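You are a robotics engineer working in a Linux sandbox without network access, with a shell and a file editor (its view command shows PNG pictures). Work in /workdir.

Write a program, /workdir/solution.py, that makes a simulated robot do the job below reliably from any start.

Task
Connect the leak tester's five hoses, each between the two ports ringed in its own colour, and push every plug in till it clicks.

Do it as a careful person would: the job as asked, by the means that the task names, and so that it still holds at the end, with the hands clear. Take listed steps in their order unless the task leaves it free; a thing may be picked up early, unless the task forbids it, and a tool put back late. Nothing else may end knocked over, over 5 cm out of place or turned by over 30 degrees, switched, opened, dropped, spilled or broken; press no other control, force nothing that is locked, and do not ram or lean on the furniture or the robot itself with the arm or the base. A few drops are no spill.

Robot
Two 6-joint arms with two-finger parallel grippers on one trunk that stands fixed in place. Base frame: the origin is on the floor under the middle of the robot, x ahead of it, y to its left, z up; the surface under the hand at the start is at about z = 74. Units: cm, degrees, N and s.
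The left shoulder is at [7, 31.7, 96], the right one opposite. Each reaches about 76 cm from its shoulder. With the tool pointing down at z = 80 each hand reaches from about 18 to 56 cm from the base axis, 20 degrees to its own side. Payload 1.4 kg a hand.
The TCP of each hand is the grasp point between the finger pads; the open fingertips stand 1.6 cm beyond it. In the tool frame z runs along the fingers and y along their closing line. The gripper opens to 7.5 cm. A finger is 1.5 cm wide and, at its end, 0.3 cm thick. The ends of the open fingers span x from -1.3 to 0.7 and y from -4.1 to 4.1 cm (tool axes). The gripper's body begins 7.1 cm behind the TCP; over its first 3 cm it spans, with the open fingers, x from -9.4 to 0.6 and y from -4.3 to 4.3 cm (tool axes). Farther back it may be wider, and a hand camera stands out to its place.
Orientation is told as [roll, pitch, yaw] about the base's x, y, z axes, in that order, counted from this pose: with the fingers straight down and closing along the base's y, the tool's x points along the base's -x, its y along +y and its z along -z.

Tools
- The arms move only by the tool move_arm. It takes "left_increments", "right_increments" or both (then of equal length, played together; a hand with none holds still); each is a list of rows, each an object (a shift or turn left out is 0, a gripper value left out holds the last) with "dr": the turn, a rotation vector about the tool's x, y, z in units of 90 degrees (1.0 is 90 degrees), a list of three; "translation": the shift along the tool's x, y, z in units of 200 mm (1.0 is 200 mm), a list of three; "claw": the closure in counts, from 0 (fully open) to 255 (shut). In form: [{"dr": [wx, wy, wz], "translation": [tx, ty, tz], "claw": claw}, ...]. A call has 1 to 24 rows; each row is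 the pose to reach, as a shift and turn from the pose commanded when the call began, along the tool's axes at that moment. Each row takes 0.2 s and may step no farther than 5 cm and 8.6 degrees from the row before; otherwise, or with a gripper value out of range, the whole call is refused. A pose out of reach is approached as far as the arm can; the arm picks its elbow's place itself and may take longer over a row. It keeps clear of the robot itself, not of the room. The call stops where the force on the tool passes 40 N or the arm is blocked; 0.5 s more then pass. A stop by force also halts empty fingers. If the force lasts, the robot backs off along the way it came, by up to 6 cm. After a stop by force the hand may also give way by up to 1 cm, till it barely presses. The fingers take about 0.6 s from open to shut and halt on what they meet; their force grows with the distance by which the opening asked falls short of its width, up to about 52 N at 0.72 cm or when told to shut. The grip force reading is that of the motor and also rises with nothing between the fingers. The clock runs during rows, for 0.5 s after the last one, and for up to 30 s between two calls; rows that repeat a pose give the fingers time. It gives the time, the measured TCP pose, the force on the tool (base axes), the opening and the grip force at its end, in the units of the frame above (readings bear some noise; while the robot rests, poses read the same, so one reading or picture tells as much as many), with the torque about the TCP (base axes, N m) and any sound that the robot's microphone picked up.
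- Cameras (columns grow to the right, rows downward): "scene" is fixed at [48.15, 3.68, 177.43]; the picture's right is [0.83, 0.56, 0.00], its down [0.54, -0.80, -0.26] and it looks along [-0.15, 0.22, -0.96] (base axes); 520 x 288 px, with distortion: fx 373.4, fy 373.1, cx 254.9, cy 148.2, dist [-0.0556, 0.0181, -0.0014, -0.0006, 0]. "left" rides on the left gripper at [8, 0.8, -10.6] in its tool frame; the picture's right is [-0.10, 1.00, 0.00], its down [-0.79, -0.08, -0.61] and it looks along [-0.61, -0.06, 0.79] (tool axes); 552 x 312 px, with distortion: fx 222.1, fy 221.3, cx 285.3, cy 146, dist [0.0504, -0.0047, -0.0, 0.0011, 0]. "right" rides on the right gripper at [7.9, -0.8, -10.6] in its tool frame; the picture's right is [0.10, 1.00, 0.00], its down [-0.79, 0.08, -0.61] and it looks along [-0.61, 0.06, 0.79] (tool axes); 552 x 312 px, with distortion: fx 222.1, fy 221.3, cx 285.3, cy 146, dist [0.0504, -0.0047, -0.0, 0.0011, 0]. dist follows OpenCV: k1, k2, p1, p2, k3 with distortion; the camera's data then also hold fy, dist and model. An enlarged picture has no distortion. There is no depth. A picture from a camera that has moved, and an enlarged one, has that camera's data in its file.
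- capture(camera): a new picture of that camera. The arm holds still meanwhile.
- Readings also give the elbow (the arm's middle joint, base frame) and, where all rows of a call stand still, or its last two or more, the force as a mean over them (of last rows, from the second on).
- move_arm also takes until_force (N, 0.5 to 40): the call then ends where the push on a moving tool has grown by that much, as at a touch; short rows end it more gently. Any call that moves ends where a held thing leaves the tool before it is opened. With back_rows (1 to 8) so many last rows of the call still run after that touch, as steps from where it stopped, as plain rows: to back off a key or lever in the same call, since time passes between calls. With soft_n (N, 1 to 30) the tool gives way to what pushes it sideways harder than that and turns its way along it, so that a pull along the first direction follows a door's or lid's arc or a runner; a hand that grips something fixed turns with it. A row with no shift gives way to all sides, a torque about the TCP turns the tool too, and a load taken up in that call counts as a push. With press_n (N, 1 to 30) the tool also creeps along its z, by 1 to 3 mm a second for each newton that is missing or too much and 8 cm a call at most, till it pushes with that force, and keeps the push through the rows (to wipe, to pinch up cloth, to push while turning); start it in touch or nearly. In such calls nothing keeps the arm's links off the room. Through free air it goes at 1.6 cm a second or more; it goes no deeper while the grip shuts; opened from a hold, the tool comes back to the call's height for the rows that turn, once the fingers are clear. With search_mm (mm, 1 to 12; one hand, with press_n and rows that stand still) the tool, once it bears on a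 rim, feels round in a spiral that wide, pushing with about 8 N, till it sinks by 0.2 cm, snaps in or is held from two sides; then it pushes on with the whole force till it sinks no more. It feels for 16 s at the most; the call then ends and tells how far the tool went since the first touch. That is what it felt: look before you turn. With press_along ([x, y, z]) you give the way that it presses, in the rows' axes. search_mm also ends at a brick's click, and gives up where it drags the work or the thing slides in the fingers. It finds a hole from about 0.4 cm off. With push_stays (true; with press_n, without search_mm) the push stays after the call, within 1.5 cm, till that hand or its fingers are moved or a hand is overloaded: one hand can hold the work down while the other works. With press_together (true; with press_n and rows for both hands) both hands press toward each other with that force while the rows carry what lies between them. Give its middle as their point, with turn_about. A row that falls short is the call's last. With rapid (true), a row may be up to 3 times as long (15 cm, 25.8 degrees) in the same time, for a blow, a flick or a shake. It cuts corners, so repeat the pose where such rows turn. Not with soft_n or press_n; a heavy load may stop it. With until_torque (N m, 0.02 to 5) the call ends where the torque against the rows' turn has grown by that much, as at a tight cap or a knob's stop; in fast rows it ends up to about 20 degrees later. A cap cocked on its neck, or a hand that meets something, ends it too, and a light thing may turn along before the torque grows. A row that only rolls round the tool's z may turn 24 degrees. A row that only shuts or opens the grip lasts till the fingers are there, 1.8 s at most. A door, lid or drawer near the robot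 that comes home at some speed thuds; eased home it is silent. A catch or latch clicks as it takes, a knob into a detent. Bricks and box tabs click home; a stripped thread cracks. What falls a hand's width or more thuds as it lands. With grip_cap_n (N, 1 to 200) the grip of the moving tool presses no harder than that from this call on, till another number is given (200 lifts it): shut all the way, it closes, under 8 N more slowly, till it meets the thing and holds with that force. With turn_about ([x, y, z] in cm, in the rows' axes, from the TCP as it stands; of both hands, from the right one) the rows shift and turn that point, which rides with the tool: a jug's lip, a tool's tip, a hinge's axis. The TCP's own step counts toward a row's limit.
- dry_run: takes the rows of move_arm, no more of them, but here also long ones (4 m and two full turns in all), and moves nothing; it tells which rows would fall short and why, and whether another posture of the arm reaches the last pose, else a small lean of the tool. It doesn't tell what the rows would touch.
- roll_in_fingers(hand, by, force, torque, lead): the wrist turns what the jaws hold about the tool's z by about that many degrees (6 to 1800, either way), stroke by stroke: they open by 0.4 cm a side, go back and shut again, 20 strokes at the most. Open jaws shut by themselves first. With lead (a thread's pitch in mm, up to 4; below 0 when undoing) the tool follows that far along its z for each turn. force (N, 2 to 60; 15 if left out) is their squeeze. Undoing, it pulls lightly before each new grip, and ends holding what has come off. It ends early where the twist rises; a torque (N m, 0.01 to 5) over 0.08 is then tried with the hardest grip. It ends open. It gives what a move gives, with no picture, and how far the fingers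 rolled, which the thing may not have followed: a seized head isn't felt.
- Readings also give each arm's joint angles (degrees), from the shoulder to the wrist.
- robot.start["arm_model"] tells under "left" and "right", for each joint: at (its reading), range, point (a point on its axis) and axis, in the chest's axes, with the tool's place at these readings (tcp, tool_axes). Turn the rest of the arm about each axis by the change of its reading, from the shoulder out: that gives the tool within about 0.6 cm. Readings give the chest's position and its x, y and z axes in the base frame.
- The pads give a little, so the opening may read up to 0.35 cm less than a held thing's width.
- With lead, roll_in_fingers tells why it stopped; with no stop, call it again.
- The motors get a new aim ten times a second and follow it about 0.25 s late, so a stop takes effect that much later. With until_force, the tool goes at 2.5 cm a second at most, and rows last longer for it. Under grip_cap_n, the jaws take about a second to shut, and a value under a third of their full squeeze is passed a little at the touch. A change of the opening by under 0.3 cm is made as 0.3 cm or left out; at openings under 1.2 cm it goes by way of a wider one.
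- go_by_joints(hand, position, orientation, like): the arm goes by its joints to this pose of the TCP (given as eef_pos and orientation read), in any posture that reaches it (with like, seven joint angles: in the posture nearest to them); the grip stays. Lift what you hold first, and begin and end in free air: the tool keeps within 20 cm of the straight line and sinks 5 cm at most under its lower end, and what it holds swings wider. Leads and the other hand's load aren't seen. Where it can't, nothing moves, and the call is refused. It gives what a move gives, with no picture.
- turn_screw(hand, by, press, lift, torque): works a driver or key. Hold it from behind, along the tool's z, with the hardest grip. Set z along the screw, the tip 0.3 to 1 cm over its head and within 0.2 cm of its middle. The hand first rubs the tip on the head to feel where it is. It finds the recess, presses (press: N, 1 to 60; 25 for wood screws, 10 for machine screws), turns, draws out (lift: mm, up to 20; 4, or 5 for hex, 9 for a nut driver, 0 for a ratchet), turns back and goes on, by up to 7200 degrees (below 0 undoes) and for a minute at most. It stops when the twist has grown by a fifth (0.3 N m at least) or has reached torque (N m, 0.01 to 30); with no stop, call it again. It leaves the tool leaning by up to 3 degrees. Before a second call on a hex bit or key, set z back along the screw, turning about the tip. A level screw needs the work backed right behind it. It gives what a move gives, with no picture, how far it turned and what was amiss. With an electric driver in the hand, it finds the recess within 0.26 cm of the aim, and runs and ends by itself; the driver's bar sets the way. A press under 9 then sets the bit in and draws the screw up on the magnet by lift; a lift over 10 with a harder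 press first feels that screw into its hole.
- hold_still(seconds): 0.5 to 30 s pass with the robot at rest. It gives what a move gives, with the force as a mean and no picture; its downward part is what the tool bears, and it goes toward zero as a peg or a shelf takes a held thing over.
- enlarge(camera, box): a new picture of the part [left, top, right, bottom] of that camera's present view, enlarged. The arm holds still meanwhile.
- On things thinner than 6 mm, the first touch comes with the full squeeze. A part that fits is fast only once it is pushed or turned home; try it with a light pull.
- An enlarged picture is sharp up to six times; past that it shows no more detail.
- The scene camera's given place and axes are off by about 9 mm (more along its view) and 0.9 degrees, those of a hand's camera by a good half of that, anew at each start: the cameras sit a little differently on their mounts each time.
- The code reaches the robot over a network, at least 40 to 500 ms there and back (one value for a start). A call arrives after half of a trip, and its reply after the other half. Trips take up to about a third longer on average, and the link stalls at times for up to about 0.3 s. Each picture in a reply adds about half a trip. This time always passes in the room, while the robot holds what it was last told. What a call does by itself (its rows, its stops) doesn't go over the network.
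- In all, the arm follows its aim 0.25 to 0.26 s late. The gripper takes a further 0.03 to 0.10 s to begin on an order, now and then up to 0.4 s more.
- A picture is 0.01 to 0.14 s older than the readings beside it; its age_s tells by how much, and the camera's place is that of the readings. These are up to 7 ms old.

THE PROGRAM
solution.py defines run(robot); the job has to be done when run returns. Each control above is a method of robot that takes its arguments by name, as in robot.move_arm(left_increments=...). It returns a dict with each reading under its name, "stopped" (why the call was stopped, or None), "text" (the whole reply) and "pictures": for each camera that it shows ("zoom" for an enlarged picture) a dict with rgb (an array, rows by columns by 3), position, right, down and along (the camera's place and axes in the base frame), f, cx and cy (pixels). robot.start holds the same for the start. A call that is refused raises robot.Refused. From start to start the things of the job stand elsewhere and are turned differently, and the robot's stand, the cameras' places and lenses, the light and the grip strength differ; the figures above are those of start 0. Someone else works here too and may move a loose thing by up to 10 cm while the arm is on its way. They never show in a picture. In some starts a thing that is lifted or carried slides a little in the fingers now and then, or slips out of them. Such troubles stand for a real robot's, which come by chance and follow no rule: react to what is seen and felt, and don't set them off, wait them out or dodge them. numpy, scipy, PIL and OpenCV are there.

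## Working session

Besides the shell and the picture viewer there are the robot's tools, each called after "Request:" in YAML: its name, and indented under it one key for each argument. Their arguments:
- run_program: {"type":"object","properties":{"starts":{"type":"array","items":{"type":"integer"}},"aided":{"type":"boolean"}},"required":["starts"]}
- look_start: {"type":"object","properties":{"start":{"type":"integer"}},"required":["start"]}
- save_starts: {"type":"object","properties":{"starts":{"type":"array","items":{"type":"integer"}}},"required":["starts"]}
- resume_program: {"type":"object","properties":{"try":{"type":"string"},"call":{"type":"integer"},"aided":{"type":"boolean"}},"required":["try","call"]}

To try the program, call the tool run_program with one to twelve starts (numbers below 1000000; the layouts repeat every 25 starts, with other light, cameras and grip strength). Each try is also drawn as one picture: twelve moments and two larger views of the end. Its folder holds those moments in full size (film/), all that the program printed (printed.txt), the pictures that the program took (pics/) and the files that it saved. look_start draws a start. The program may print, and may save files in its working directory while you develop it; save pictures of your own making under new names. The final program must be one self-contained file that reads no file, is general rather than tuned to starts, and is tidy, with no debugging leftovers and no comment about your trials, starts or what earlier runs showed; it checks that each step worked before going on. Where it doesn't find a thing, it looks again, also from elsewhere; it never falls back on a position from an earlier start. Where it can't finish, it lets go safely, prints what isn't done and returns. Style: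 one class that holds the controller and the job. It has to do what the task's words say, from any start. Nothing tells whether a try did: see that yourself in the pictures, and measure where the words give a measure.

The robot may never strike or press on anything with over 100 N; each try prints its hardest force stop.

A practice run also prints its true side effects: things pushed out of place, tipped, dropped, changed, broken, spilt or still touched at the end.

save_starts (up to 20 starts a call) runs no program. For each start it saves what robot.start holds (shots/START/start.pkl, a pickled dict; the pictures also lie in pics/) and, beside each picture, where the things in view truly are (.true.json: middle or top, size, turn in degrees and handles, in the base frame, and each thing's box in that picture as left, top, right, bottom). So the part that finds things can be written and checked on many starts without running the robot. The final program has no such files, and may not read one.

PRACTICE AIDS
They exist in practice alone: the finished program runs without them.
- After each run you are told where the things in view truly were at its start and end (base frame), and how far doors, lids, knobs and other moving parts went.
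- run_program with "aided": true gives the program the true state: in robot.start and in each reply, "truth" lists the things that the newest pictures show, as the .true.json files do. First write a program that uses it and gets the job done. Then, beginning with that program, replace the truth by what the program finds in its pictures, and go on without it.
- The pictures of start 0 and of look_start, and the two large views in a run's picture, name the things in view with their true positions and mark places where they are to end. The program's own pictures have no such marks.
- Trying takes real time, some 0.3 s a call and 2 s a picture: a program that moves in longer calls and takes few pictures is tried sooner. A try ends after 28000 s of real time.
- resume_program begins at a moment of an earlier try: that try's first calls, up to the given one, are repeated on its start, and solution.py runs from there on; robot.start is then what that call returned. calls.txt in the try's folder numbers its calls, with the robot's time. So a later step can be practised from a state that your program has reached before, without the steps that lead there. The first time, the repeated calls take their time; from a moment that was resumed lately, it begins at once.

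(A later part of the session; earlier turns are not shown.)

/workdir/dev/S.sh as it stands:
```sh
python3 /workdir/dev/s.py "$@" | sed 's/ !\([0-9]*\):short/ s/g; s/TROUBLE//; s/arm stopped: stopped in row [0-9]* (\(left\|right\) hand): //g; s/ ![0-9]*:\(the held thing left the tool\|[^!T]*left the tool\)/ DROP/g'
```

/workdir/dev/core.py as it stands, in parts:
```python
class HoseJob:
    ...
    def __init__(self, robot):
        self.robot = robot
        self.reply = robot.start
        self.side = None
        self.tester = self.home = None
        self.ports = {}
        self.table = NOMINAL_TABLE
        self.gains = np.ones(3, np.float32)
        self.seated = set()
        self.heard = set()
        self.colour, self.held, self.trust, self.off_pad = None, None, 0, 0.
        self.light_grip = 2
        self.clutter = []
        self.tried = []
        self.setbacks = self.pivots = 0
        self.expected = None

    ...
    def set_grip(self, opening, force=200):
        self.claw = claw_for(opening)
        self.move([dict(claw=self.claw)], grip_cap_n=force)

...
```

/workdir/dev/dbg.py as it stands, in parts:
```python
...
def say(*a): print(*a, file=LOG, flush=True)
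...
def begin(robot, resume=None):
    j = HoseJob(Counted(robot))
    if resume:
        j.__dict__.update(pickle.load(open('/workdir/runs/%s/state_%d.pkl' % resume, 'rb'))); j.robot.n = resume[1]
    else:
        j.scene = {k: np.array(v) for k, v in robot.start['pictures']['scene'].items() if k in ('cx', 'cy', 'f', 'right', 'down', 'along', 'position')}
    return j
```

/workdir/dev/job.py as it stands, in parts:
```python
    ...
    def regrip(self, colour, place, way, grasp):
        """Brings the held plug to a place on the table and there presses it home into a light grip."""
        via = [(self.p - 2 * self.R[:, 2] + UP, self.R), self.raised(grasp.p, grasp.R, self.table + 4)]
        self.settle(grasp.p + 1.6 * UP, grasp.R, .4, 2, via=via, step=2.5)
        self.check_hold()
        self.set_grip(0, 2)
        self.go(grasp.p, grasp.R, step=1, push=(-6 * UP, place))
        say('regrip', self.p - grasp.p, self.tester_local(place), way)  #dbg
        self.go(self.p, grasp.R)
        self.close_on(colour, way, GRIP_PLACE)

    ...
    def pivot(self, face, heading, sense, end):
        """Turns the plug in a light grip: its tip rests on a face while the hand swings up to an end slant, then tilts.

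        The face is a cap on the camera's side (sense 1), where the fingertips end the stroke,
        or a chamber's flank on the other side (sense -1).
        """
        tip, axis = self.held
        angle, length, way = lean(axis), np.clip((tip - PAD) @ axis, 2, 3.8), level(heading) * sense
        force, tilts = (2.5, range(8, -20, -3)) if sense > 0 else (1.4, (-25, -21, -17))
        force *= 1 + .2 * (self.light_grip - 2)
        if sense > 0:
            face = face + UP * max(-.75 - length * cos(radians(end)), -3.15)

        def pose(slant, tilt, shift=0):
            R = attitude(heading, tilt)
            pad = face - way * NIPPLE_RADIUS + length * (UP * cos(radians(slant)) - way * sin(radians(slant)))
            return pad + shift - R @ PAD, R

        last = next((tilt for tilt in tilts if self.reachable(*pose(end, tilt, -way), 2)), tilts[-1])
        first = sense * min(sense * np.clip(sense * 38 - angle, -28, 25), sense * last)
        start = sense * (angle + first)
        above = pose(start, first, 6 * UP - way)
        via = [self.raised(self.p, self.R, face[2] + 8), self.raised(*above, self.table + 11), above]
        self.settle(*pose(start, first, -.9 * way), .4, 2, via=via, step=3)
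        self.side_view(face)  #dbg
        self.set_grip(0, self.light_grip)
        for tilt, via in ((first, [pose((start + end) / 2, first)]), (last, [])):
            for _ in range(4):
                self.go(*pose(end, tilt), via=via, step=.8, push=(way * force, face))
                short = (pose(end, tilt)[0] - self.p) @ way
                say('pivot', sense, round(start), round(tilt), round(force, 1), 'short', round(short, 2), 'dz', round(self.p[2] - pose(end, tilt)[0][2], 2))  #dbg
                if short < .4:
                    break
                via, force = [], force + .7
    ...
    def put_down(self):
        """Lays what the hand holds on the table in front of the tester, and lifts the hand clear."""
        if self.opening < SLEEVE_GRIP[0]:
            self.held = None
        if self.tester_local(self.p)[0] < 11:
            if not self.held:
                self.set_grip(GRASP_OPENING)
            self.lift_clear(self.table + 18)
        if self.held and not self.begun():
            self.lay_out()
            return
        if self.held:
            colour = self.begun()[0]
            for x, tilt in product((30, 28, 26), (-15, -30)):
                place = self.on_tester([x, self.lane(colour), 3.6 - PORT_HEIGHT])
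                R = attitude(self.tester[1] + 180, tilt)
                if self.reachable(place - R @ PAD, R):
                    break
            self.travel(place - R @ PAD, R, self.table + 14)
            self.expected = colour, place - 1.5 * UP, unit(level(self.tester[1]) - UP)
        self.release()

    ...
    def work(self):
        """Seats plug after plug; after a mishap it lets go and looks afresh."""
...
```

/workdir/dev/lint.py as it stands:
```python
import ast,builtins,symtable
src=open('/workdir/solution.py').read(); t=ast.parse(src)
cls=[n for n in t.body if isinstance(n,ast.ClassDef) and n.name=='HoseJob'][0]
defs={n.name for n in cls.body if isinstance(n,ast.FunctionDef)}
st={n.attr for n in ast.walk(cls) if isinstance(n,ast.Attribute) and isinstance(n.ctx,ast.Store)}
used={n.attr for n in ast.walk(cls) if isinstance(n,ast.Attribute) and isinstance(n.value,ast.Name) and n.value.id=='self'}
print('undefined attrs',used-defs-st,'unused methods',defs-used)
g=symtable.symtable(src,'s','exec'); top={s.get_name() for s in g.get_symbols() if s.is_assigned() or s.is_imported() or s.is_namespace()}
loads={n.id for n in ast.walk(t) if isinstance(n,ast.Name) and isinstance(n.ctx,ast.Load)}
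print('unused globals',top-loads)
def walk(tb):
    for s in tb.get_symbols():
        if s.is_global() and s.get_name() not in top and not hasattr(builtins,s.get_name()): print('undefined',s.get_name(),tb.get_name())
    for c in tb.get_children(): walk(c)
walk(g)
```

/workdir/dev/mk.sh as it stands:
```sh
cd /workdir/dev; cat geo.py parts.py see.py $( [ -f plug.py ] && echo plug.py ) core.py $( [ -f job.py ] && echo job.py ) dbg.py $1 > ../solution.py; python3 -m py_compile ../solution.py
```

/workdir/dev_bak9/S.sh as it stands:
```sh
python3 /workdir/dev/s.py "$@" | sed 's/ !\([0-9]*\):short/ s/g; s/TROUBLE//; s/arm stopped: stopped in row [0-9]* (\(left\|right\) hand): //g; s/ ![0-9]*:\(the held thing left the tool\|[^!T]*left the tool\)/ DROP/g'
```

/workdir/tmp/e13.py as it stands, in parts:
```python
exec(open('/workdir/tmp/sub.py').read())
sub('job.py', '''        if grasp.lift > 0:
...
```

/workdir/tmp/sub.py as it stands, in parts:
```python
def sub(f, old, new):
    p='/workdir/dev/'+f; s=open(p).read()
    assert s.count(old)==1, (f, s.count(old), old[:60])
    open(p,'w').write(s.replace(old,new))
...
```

```bash
cd /workdir; ls runs | tail -30; sh dev/S.sh '034_start*' | cut -c1-420 | head -190
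```

```text
032_start18
032_start19
032_start21
032_start23
032_start4
032_start5
032_start6
032_start7
033_start5
034_start25
034_start26
034_start30
034_start32
034_start33
034_start35
034_start36
034_start42
034_start45
034_start46
034_start47
034_start49
035_start20
035_start21
035_start24
035_start25
035_start35
035_start36
035_start45
035_start70
036_start25
#### 034_start25 band 26.5 {'red': 12.0, 'yellow': 0.0, 'green': 5.0, 'blue': 0.0, 'white': -2.6} R[25,-5 h-78 d0] laid out [31.2 14.2 -0.2] band 26.5 {'red': 3.2, 'yellow': 0.0, 'green': 5.0, 'blue': 0.0, 'white': -3.0} G[28,-12 h67 d0] laid out [31.03 14.02 -1.43] band 26.5 {'red': 3.3, 'yellow': 0.0, 'green': 0.0, 'blue': 0.0, 'white': -3.0} R[37,6 h-98 d-9] laid out [31.28 2.22 -1.17] band 26.5 {'yellow': 0.0, 'g
119(0) G[28,13 h86 d0] φ60 C C φ16~ φ16 OK21
155(1) G[30,10 h-12 d54] c5 F F φ17? approach 30 0 3 1.2 φ19? approach 30 0 3 1.2 φ5? approach 30 15 3 1.2 φ20? F F φ23 approach 30 -30 0 0.8 φ26? x OK27
244(2) B[32,-8 h-100 d0] !259:heard: thud φ60 C C φ20 φ20 OK21
281(3) B[28,-13 h-3 d55] c5 F F φ6~ φ5? x g0.3 OK27
327(4) W[36,1 h-85 d0] c4 φ72~ C C φ22? φ23~ φ23~ φ22~ F F φ52? C C φ18~ φ18~ x OK21
396(5) W[32,-0 h0 d29] F F φ13? approach 30 0 3 1.0 φ37? OK27
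437(6) R[24,-11 h162 d0] c3 φ74~ C C0.6 C0.5 C0.5 DROP T460:he
465(6) R[23,8 h-176 d0] c4 φ77~ C C φ33 φ35 s s s x g0.5 back(-0.7,-0.5,-0.4) s s x reset refused it found no way there; nothing moved s x back(-0.8,-0.6,-0.4) s s x back(-1.0,-0.7,-0.5) s s x back(-1.2,-0.8,-0.4) s s x back(-1.2,-0.7,-0.4) s x back(-1.3,-0.7,-0.5) s s x φ44 C DROP T561:he
566(6) R[23,10 h-128 d0] c5 rg-0.5 φ65 C DROP T592:h
597(6) R[25,10 h171 d-1] c5 φ75 C DROP T620:he
625(6) Y[34,-27 h-121 d0] c8 φ77 C C φ15 φ15 OK21
667(7) Y[32,-5 h5 d34] F F φ6 φ6~ x g0.3 OK21
709(8) R[25,10 h173 d0] c4 φ77~ C C0.5 C0.5 C φ48 DROP T741:he
746(8) R[25,9 h170 d0] c4 φ78 C DROP T770:h
775(8) R[24,9 h177 d0] c4 φ78~ C C0.6 C0.5 C φ46 C DROP T815:he
820(8) R[41,-11 h13 d15] laid out [29.12 13.86 -0.9 ]
849(8) R[29,14 h127 d8] φ61 C C0.4 C φ38 C C φ35 φ40 C C φ33 φ38 C C φ31 φ34 s x reset refused it found no way there; nothing moved s OK21 reset refused it found no way there; nothing moved !912:the tool changed by as much as was asked hooked [1.1, 0.3, -0.1]
916(9) R[28,8 h56 d-9] c4 F F-0.8 φ-20? φ-19? φ-13? φ50? F1.2 F1.0 F1.0 F0.8 F0.5 F F φ-4? φ-18? F F φ-5? φ-19? φ-18? F-0.7 F φ-4? φ-19? T989:red did not click END 9 1446.0
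#### 034_start26
32(0) G[31,-10 h72 d0] φ65 C C φ26 φ24 x OK21
87(1) G[31,11 h5 d43] c6 F0.4 F F φ19 φ20 OK21
129(2) B[25,7 h-92 d0] hov1.5(-0.8,-0.1) c3 !147:heard: thud T147:he
152(2) R[25,-3 h-88 d0] φ72 C C φ17 φ17 x OK21
205(3) R[32,6 h-11 d22] F F φ6 φ6 OK27
250(4) B[26,6 h-96 d0] c3 φ66 C C φ16 φ16 OK21
295(5) B[32,-11 h1 d25] F F φ11 φ11 x OK21
346(6) W[30,8 h-95 d0] c6 φ79~ C C φ16 φ16 OK21
391(7) W[30,-2 h-21 d28] F F φ9 φ10~ OK21
430(8) Y[41,-25 h-140 d1] hov1.4(-0.6,-0.6) c8 rg-0.5 φ67 C C φ14 φ-14 OK21
491(9) Y[29,-9 h10 d40] c5 F F φ5 φ6 x !539:the tool changed by as much as was asked OK21 hooked [0.6, 0.1, 0.3] !542:the tool changed by as much as was asked hooked [-0.1, -0.5, -0.8]
547(10) seats [] END 10 779.9
#### 034_start30 band 26.1 {'red': 0.0, 'yellow': 0.0, 'green': 6.8, 'blue': 4.0, 'white': -1.5} G[25,-17 h91 d0] laid out [30.76 14.12 -1.42] band 26.1 {'red': 0.0, 'yellow': 0.0, 'green': 0.0, 'blue': 3.8, 'white': -2.2} B[26,-7 h-88 d0] laid out [30.54 2.19 -1.38] band 26.1 {'red': 0.0, 'yellow': 0.0, 'green': 0.0, 'blue': 10.8, 'white': -1.5} B[34,-9 h70 d6] laid out [30.59 2.27 -1.52] band 26.1 {'red': 0.0, 'yel
132(0) B[27,3 h107 d0] φ65 C C φ21 φ20 OK21
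177(1) B[19,-27 h17 d61] F0.7 F F φ20 approach 30 35 0 1.8 φ20 x g0.5 x g0.6 approach 30 10 3 1.7 φ17 OK27
285(2) W[28,-15 h-109 d-11] c3 φ66 C C φ17 φ17 OK21
329(3) W[29,3 h-4 d60] c6 F0.7 F F φ7 φ7~ OK21
377(4) G[35,-19 h-92 d0] φ66 C C φ21 φ20 x OK21
431(5) G[28,17 h4 d46] c5 T443:green was missed
448(5) G[31,17 h-13 d30] c4 F F φ3 φ5~ OK21
491(6) R[35,-12 h-80 d-1] φ65 C C φ24 φ24 OK21
536(7) R[30,13 h6 d40] c5 F0.7 F0.5 F F φ9 φ9 OK21
578(8) Y[39,-6 h74 d-1] φ63 C C φ19 φ19 OK21
628(9) Y[32,-6 h4 d35] F F φ1 φ1 OK21
671(10) seats [(1, 2)] END 10 959.2
#### 034_start32
32(0) R[28,-3 h-86 d0] φ65 C C φ16 φ16 OK21
75(1) R[30,11 h1 d47] c5 F F φ6 φ7 OK21
114(2) G[24,-15 h92 d0] φ65 C C φ17 φ-13? !159:the tool changed by as much as was asked OK21 hooked [0.6, 0.3, -0.7]
164(3) G[30,15 h13 d39] c5 at(-0.2,0.3,-0.5) F F T191:has left fingers
195(3) G[22,0 h63 d62] c6 rg-0.4 F F0.6 F0.5 F φ8 φ6 OK21
257(4) B[28,20 h112 d0] at(0.0,0.5,-0.3) rg0.2 φ59~ C DROP T290:he
295(4) Y[28,-12 h98 d0] φ62 C C φ15 φ15 OK21
338(5) Y[27,-7 h14 d66] c7 F F φ9 φ10 OK21
379(6) W[41,-12 h-65 d0] c5 rg0.1 φ65? C DROP T416:he
421(6) B[50,-23 h50 d1] c9 rg0.1 φ64 DROP T459:he
464(6) B[23,-12 h-167 d0] c4 φ76 C C φ28 φ28 OK21
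508(7) B[29,-22 h-27 d16] F F φ7 φ8~ x g0.3 x !570:the tool changed by as much as was asked OK21 hooked [0.1, 0.3, -1.2] !573:the tool changed by as much as was asked hooked [0.4, 0.1, -0.6]
578(8) W[51,4 h150 d0] T592:white is out of reach
597(8) W[51,4 h150 d1] hov1.0(-0.5,0.1) c12 DROP T627:he
632(8) T653:white was lost from sight
658(8) W[48,7 h-26 d0] c8 laid out [28.86 13.77 -1.11]
694(8) W[29,15 h99 d2] φ64 C C φ14 φ15 x !746:the tool changed by as much as was asked OK27 hooked [-0.4, 0.4, -2.0]
751(9) W[30,-3 h32 d16] F F φ11 φ10~ x OK27
801(10) seats [(1, 2)] END 10 1183.3
#### 034_start33
34(0) G[24,-5 h81 d0] rg-0.7 φ85 C C φ33 φ32 OK21
76(1) G[29,15 h25 d46] hov0.6(1.2,-0.6) c8 T82:green has moved
87(1) G[33,16 h14 d24] c6 F F φ7 φ8~ OK21
122(2) B[27,4 h-90 d0] c6 φ73 C C φ30~ φ31 OK21
158(3) B[27,-14 h-60 d49] c7 F F φ9 φ8~ x g0.4 x OK21
205(4) R[31,2 h-86 d0] c3 rg-0.8 φ66 C C φ25 φ8~ X27(-1.1,-0.1,-1.1) g0.3 x OK21
269(5) R[31,11 h-11 d45] hov0.7(0.5,0.3) c8 T281:red was missed
285(5) R[32,12 h9 d15] c4 F F0.9 F0.6 F φ22 φ24~ OK21
325(6) W[32,-12 h-119 d0] c4 rg-0.6 φ68~ C C φ26 φ25~ OK21
371(7) W[30,0 h-7 d36] c6 F F φ-1? φ3? X33(-0.2,-0.1,-1.9) g1.4 φ-1? !418:heard: snap X27(-0.0,-0.0,-1.3) T418:f !421:the tool changed by as much as was asked hooked [1.5, 0.1, -0.8] !423:heard: pop
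428(7) seats [(1, 1), (0, 3), (0, 0), (1, 1), (0, 3), (1, 1), (0, 0), (1, 1)] W[27,-2 h48 d32] c3 F F φ4? φ2? OK21
471(8) Y[39,4 h88 d0] c7 rg-0.2 φ62 C C φ27 φ27~ X27(-1.2,0.2,-1.0) x x x !544:the tool changed by as much as was asked OK21 hooked [0.9, 0.9, -1.6] !547:the tool changed by as much as was asked hooked [0.4, 0.9, -0.3]
551(9) Y[32,-12 h0 d34] hov1.5(-0.6,-0.0) c6 F F φ7 φ8 x g0.5 OK21
593(10) seats [(1, 2)] END 10 1170.7
#### 034_start35 band 26.4 {'red': 0.0, 'yellow': 0.0, 'green': 0.0, 'blue': 12.0, 'white': -0.7} B[25,-1 h-95 d0] laid out [31.03 14.12 -1.35] band 26.4 {'red': 0.0, 'yellow': 0.0, 'green': 0.0, 'blue': 0.0, 'white': -3.0} follow(2.7,1.4,-6.3) follow(2.1,-1.2,5.4)
86(0) R[25,-4 h-92 d0] φ64 C C-0.8 φ-9 F F φ58 C C-0.8 φ-10 F F φ47~ T143:red does not stand up in fingers laid out [28.49 2.22 -1.47]
151(0) G[31,-6 h88 d0] φ64 C C φ14 φ14 x OK21
205(1) G[30,15 h6 d43] c6 F F φ7 φ7 x x x x OK21
272(2) W[28,19 h122 d0] hov1.5(-0.6,-0.1) c3 φ70~ C C φ16 φ16 OK21
318(3) W[31,-0 h-8 d41] c3 F F φ9 φ9 OK21
363(4) B[38,-10 h-27 d0] laid out [28.82 7.67 -1.33]
394(4) B[24,-5 h154 d-6] c5 φ71 C C φ15 φ16 OK21
439(5) B[30,-10 h55 d31] F F φ5 φ5 OK21
481(6) Y[33,-33 h-71 d-3] laid out [28.76 7.57 -1.31]
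515(6) Y[31,8 h80 d-2] φ66 C C φ18 φ18 x OK21
568(7) Y[31,-9 h15 d46] c4 F F0.4 F φ11 φ12 x OK21
617(8) R[38,-30 h-68 d0] c13 !634:rce on the tool passed its limit at 40 N T634:fo
639(8) R[38,-30 h-68 d0] c13 at(0.2,-0.5,0.1) T661:red was missed
666(8) R[46,-4 h0 d0] c4 laid out [28.73 7.61 -1.39]
702(8) R[42,-21 h-54 d0] c4 laid out [26.14 13.86 -1.09]
729(8) R[26,14 h107 d1] φ61 C C φ20 φ20 x OK21 END 9 1409.8
#### 034_start36
32(0) G[27,-4 h71 d0] φ78 C C φ36 φ37 OK21
77(1) G[32,14 h-17 d23] hov1.5(-0.8,-0.0) c5 F0.5 F F φ12 φ13 OK21
121(2) B[27,3 h-91 d0] c6 φ77 C C φ27 φ28 ring(0.8,0.2,-0.1) OK21
170(3) B[32,-10 h10 d30] c6 F F φ8 φ7 x OK21
218(4) Y[27,-13 h82 d-1] hov1.5(0.6,-0.1) c4 at(-0.2,-1.2,-0.4) T235:yellow was missed
240(4) Y[28,-13 h79 d0] hov1.5(0.9,-0.5) c4 back(-1.8,0.5,-1.7) at(-0.5,-2.3,0.1) T260:yellow was missed
265(4) Y[28,-13 h78 d0] c4 φ70 C0.4 C C0.7 C φ28 φ28 ring(0.7,0.2,-0.2) x x x x x x x φ-6? x OK21
376(5) Y[31,-13 h-12 d37] c6 F F φ7 φ6 OK21
420(6) R[32,4 h-88 d0] hov1.5(-0.6,-0.3) c3 rg-0.7 φ66 C C φ22 φ22 OK21
485(7) R[30,9 h-19 d41] hov1.4(0.6,0.1) c6 T499:red was missed
504(7) R[33,10 h-1 d15] hov1.5(-0.9,0.1) F F φ8 φ7 x g-0.3 OK21
553(8) W[46,-2 h-94 d-2] hov1.5(-0.6,-0.5) c12 T573:white was missed
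578(8) W[47,-2 h-90 d0] c12 at(0.1,-1.1,-0.2) T601:white was missed
606(8) W[47,-2 h-87 d0] hov1.4(-0.5,-0.6) c12 at(0.0,-0.7,-0.2) T630:white was missed
635(8) W[48,30 h94 d-1] T656:white is out of reach
661(8) W[48,-2 h-71 d10] T682:white is out of reach
687(8) W[48,30 h94 d-2] T706:white is out of reach
711(8) W[48,-2 h-103 d-15] T732:white is out of reach END 8 1142.9
#### 034_start42 band 27.2 {'red': 0.0, 'yellow': 0.0, 'green': 0.0, 'blue': 0.0, 'white': -3.0} follow(3.0,1.9,-7.5) follow(1.1,-0.5,3.4)
61(0) Y[28,-8 h92 d-2] back(0.3,-0.1,0.7) at(0.2,0.3,-0.7) T74:something keeps hand off yellow plug
78(0) B[24,2 h-87 d0] φ73 C C φ14 φ14 OK21
124(1) B[27,-18 h-28 d46] F F φ14 approach 30 0 6 2.2 φ14 x X33(-0.5,-0.1,-1.3) g0.6 approach 30 20 3 2.0 φ11 OK27
215(2) R[29,18 h117 d0] hov1.5(-0.8,-0.1) φ67 C C φ17 φ17 OK21
262(3) R[30,7 h8 d44] c4 F F φ5 φ6 OK21
302(4) G[38,-0 h81 d0] φ63 C C φ14 φ14? OK21
347(5) G[30,12 h1 d44] c4 F F0.4 F φ11 approach 30 15 3 2.0 φ10 x x g-0.7 approach 30 -10 3 1.7 φ12 OK21
447(6) Y[28,-8 h88 d-1] back(0.5,-0.1,0.7) at(0.2,0.5,-0.7) T460:something keeps hand off yellow plug
464(6) Y[28,-8 h88 d0] back(0.5,-0.1,0.7) at(0.2,0.5,-0.7) T477:something keeps hand off yellow plug
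481(6) Y[28,-8 h92 d-1] back(0.4,-0.1,0.7) at(0.2,0.4,-0.7) T496:something keeps hand off yellow plug
500(6) Y[27,-40 h-89 d-2] φ66 C C φ17 φ16 x OK21
555(7) Y[30,-4 h4 d36] F F φ5 φ5 OK21
594(8) W[27,-7 h-98 d0] φ64~ C C φ18 φ18 x OK21
649(9) W[32,2 h-8 d32] F F φ4 φ-11~ OK21
693(10) seats [] END 10 924.8
#### 034_start45
36(0) B[24,2 h-91 d0] c3 φ82 C C φ15 φ15 OK21
82(1) B[28,-11 h-59 d64] hov1.2(-0.6,0.1) c8 F F φ10 φ10 OK21
127(2) G[25,-9 h98 d0] φ63 C C φ22 φ22 OK21
177(3) G[29,14 h-3 d44] c6 F0.6 F F φ-21? φ11? φ-21? φ13? F0.6 F0.5 F F-1.0 φ-15? φ-12? F0.5 F F φ-17? φ-15? φ-14? F F φ-19? φ-18? T260:green did not click
268(3) G[22,12 h107 d28] T271:green is out of reach
276(3) anew green (1, 4) unplug 8 [0.02 0.08 0.25] {'snap'} !285:heard: pop unplug 14 [1.68 1.01 3.47] {'pop', 'snap'} laid out [ 26.16 -20.36 -1. ]
292(2) R[31,4 h-85 d0] c6 φ78 C C-1.1 φ-2 φ-2 OK21
339(3) R[28,7 h-26 d56] c7 F0.9 F F φ6 φ6 OK21
395(4) Y[35,-8 h89 d-10] c8 T409:yellow was missed
414(4) Y[35,-8 h84 d0] c7 φ78 C C φ20 φ20 OK21
463(5) Y[31,-12 h-2 d35] c5 F F φ1 φ2 OK21
504(6) G[30,-26 h148 d-1] rg-0.5 φ73 C DROP T546:h
551(6) G[31,31 h-169 d0] c6 rg-0.5 φ72 C DROP T590:
595(6) G[34,20 h-71 d0] c4 rg-0.6 φ69 C C C φ43 C DROP T655:h
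660(6) W[47,-6 h-84 d0] c9 T683:white was missed
688(6) W[44,27 h94 d1] c11 T712:white was missed
717(6) G[28,14 h-147 d1] rg-0.6 φ72 C C φ35 φ34 OK21
782(7) G[15,31 h148 d-2] c4 F F φ11 φ12 x !846:heard: snap X27(-0.4,-0.1,-1.1) T846:f !849:the tool changed by as much as was asked hooked [-1.1, -0.5, 0.8] !851:heard: pop END 7 1487.9
#### 034_start46 band 25.1 {'red': 0.0, 'yellow': 0.0, 'green': 0.0, 'blue': 0.0, 'white': -3.0} follow(1.9,-1.1,5.1) follow(0.6,0.1,-1.4)
61(0) G[25,-11 h106 d0] φ82 C C φ23~ φ23 OK21
105(1) G[30,15 h5 d46] c5 F F0.5 F φ14 approach 30 -5 3 1.4 φ15 OK21
162(2) R[27,-2 h-90 d0] φ66 C C φ22 φ23 OK21
205(3) R[30,9 h-20 d51] c5 F0.6 F F φ11 φ10 OK21
247(4) W[31,-1 h-85 d0] φ65 C C φ19 φ-15? OK21
292(5) W[28,1 h-27 d73] hov1.1(0.1,0.1) c6 F0.7 F F φ9 approach 30 0 3 1.2 φ8~ x OK21
349(6) B[39,0 h-52 d0] hov1.5(-0.6,0.3) φ65 C C φ21 φ21 x OK21
406(7) B[27,-21 h-67 d33] F F0.4 F0.4 F φ8 approach 30 0 3 1.2 φ8 OK27
461(8) Y[28,-25 h-136 d0] c4 φ79 C0.4 C C φ33 φ35 s s s s x s s s x s s x s s x s s x s s x s s x φ38 C C φ15 φ-6? !601:the tool changed by as much as was asked OK21 hooked [0.4, -0.5, -0.6]
606(9) Y[31,-1 h14 d34] F F φ9 approach 30 -10 0 0.5 φ9 !648:the tool changed by as much as was asked OK21 hooked [0.1, 0.6, -0.5] !651:the tool changed by as much as was asked hooked [0.9, 0.8, -0.5] !654:the tool changed by as much as was asked hooked [0.7, 0.1, -0.5] !657:the tool changed by as much as was asked hooked [-0.4, -0.3, 0.3] !660:the tool changed by as much as was asked hooked [-0.9, -0.1, 0.1] !662:he
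664(10) seats [] END 10 918.4
#### 034_start47 band 26.0 {'red': 0.0, 'yellow': 0.0, 'green': 8.8, 'blue': 10.0, 'white': -1.1} B[24,5 h-80 d0] laid out [30.45 14.15 -1.28] band 26.0 {'red': 0.0, 'yellow': 0.0, 'green': 9.0, 'blue': 10.6, 'white': -1.4} B[33,6 h86 d0] laid out [30.71 14.08 -1.52] band 26.0 {'red': 0.0, 'yellow': 0.0, 'green': 9.0, 'white': -1.7} G[26,-10 h77 d0] laid out [30.74 20.14 -1.39] band 26.0 {'red': 0.0, 'yellow': 0.0, '
116(0) G[23,-12 h-102 d0] φ65 C C φ17 φ18 x OK21
164(1) G[29,16 h-46 d52] c3 F F φ11 φ11 x OK21
208(2) Y[29,1 h71 d1] φ72 C C φ3 φ3 x g-0.4 x OK21
259(3) Y[31,-9 h4 d35] F0.5 F F φ11 φ11 x g0.3 OK21
302(4) R[29,-5 h-99 d0] φ63 C C φ12 φ12 OK21
339(5) R[32,11 h8 d28] F F φ-4 φ-2~ x OK21
382(6) W[31,2 h-82 d0] φ66 C C φ12 φ-3~ OK21
420(7) W[31,1 h-17 d41] hov1.1(-0.0,-0.1) F0.5 F F φ10 φ9~ OK21
459(8) B[25,-20 h-167 d0] c4 φ77 C C φ30 φ33 s x g0.6 back(-0.7,-0.3,-0.3) s x back(-1.0,-0.5,-0.4) s x back(-1.3,-0.6,-0.4) x back(-1.6,-0.7,-0.4) s x back(-1.8,-0.8,-0.4) x back(-2.1,-0.9,-0.4) x φ27~ s s X33(-0.2,-0.0,0.6) g-0.5 s s s X33(-0.2,-0.0,-0.5) g0.7 φ30~ OK21
584(9) B[22,-3 h82 d78] hov0.5(-1.2,-0.5) c14 T611:blue has moved
616(9) B[23,1 h84 d32] F F φ11 φ11 x x OK27
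668(10) seats [] END 10 1184.7
#### 034_start49 band 26.6 {'red': 2.8, 'yellow': 0.0, 'green': 7.4, 'blue': 7.8, 'white': -2.1} B[27,-0 h-81 d0] laid out [31.18 14.21 -1.33] band 26.6 {'red': 0.0, 'yellow': 0.0, 'green': 6.9, 'blue': 8.4, 'white': -1.6} B[32,4 h73 d0] laid out [31.64 20.25 -1.12] band 26.6 {'red': 0.0, 'yellow': 0.0, 'green': 6.5, 'white': -1.9} G[27,-12 h76 d0] laid out [27.98 8.05 -1.35] band 26.6 {'red': 0.0, 'yellow': 0.0, 'gr
117(0) B[27,20 h103 d0] φ63 C C φ20 φ20 x OK21
161(1) B[26,-25 h-28 d44] c4 F F0.7 F0.5 F φ7 approach 30 0 3 1.2 φ7 x g0.3 OK27
229(2) G[26,11 h96 d0] φ66 C C φ15 φ15 OK21
266(3) G[30,13 h-3 d43] c4 F F φ18 approach 30 -30 3 2.2 φ18 OK21
328(4) W[31,-1 h-88 d0] φ63~ C C φ20~ φ19 OK21
364(5) W[29,-2 h-41 d34] hov1.0(0.1,-0.5) F F0.5 F φ11 approach 30 -25 3 2.0 φ11 x g0.3 OK21
422(6) Y[36,-4 h91 d-2] hov1.5(0.6,-0.3) φ62 C C φ27 φ27 OK21
460(7) Y[28,3 h21 d47] F0.5 F F φ6 approach 30 0 3 1.0 φ6 x g0.4 OK21
506(8) R[30,4 h-65 d1] φ63 C C φ13 φ13 OK21
543(9) R[31,7 h-14 d42] F0.6 F F F φ3 φ4 OK21
575(10) seats [] END 10 923.3
```

```bash
cd /workdir; cat > tmp/e1.py <<'EOF'
exec(open('/workdir/tmp/sub.py').read())
sub('core.py', "        self.light_grip = 2\n", "")
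sub('job.py', "        force *= 1 + .2 * (self.light_grip - 2)\n", "")
sub('job.py', "self.set_grip(0, self.light_grip)", "self.set_grip(0, 2)")
sub('job.py', "for x, tilt in product((30, 28, 26), (-15, -30)):", "for x, tilt in product((31, 29, 27), (-30, -15)):")
EOF
cat tmp/sub.py; python3 tmp/e1.py
cat > dev/x5.py <<'EOF'
TIME_LIMIT, MOST_MISHAPS = 2200, 16
def run(robot):
    global SIDE
    j = begin(robot)
    SIDE = j.scene['along'][2] > -.75
    try:
        j.work()
    except Exception: say(traceback.format_exc())
EOF
sh dev/mk.sh x5.py; python3 dev/lint.py; df -h /workdir | tail -1; du -sh runs
```

```text
def sub(f, old, new):
    p='/workdir/dev/'+f; s=open(p).read()
    assert s.count(old)==1, (f, s.count(old), old[:60])
    open(p,'w').write(s.replace(old,new))
def func(f, name, new):
    """replace a whole def (method or function) by new text"""
    import re
    p='/workdir/dev/'+f; L=open(p).read().split('\n')
    i=[k for k,l in enumerate(L) if re.match(r'(    )?def %s\('%name,l)]; assert len(i)==1,(name,i); i=i[0]
    ind=len(L[i])-len(L[i].lstrip()); j=i+1
    while j<len(L) and (not L[j].strip() or len(L[j])-len(L[j].lstrip())>ind): j+=1
    while not L[j-1].strip(): j-=1
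    L[i:j]=new.strip('\n').split('\n'); open(p,'w').write('\n'.join(L))
undefined attrs {'keep', 'side_view', 'seen', 'trace', 'mark'} unused methods {'work', '__init__'}
unused globals {'run', 'time'}
/dev/vda        252G  7.6G   74G  10% /
6.1G	runs
```

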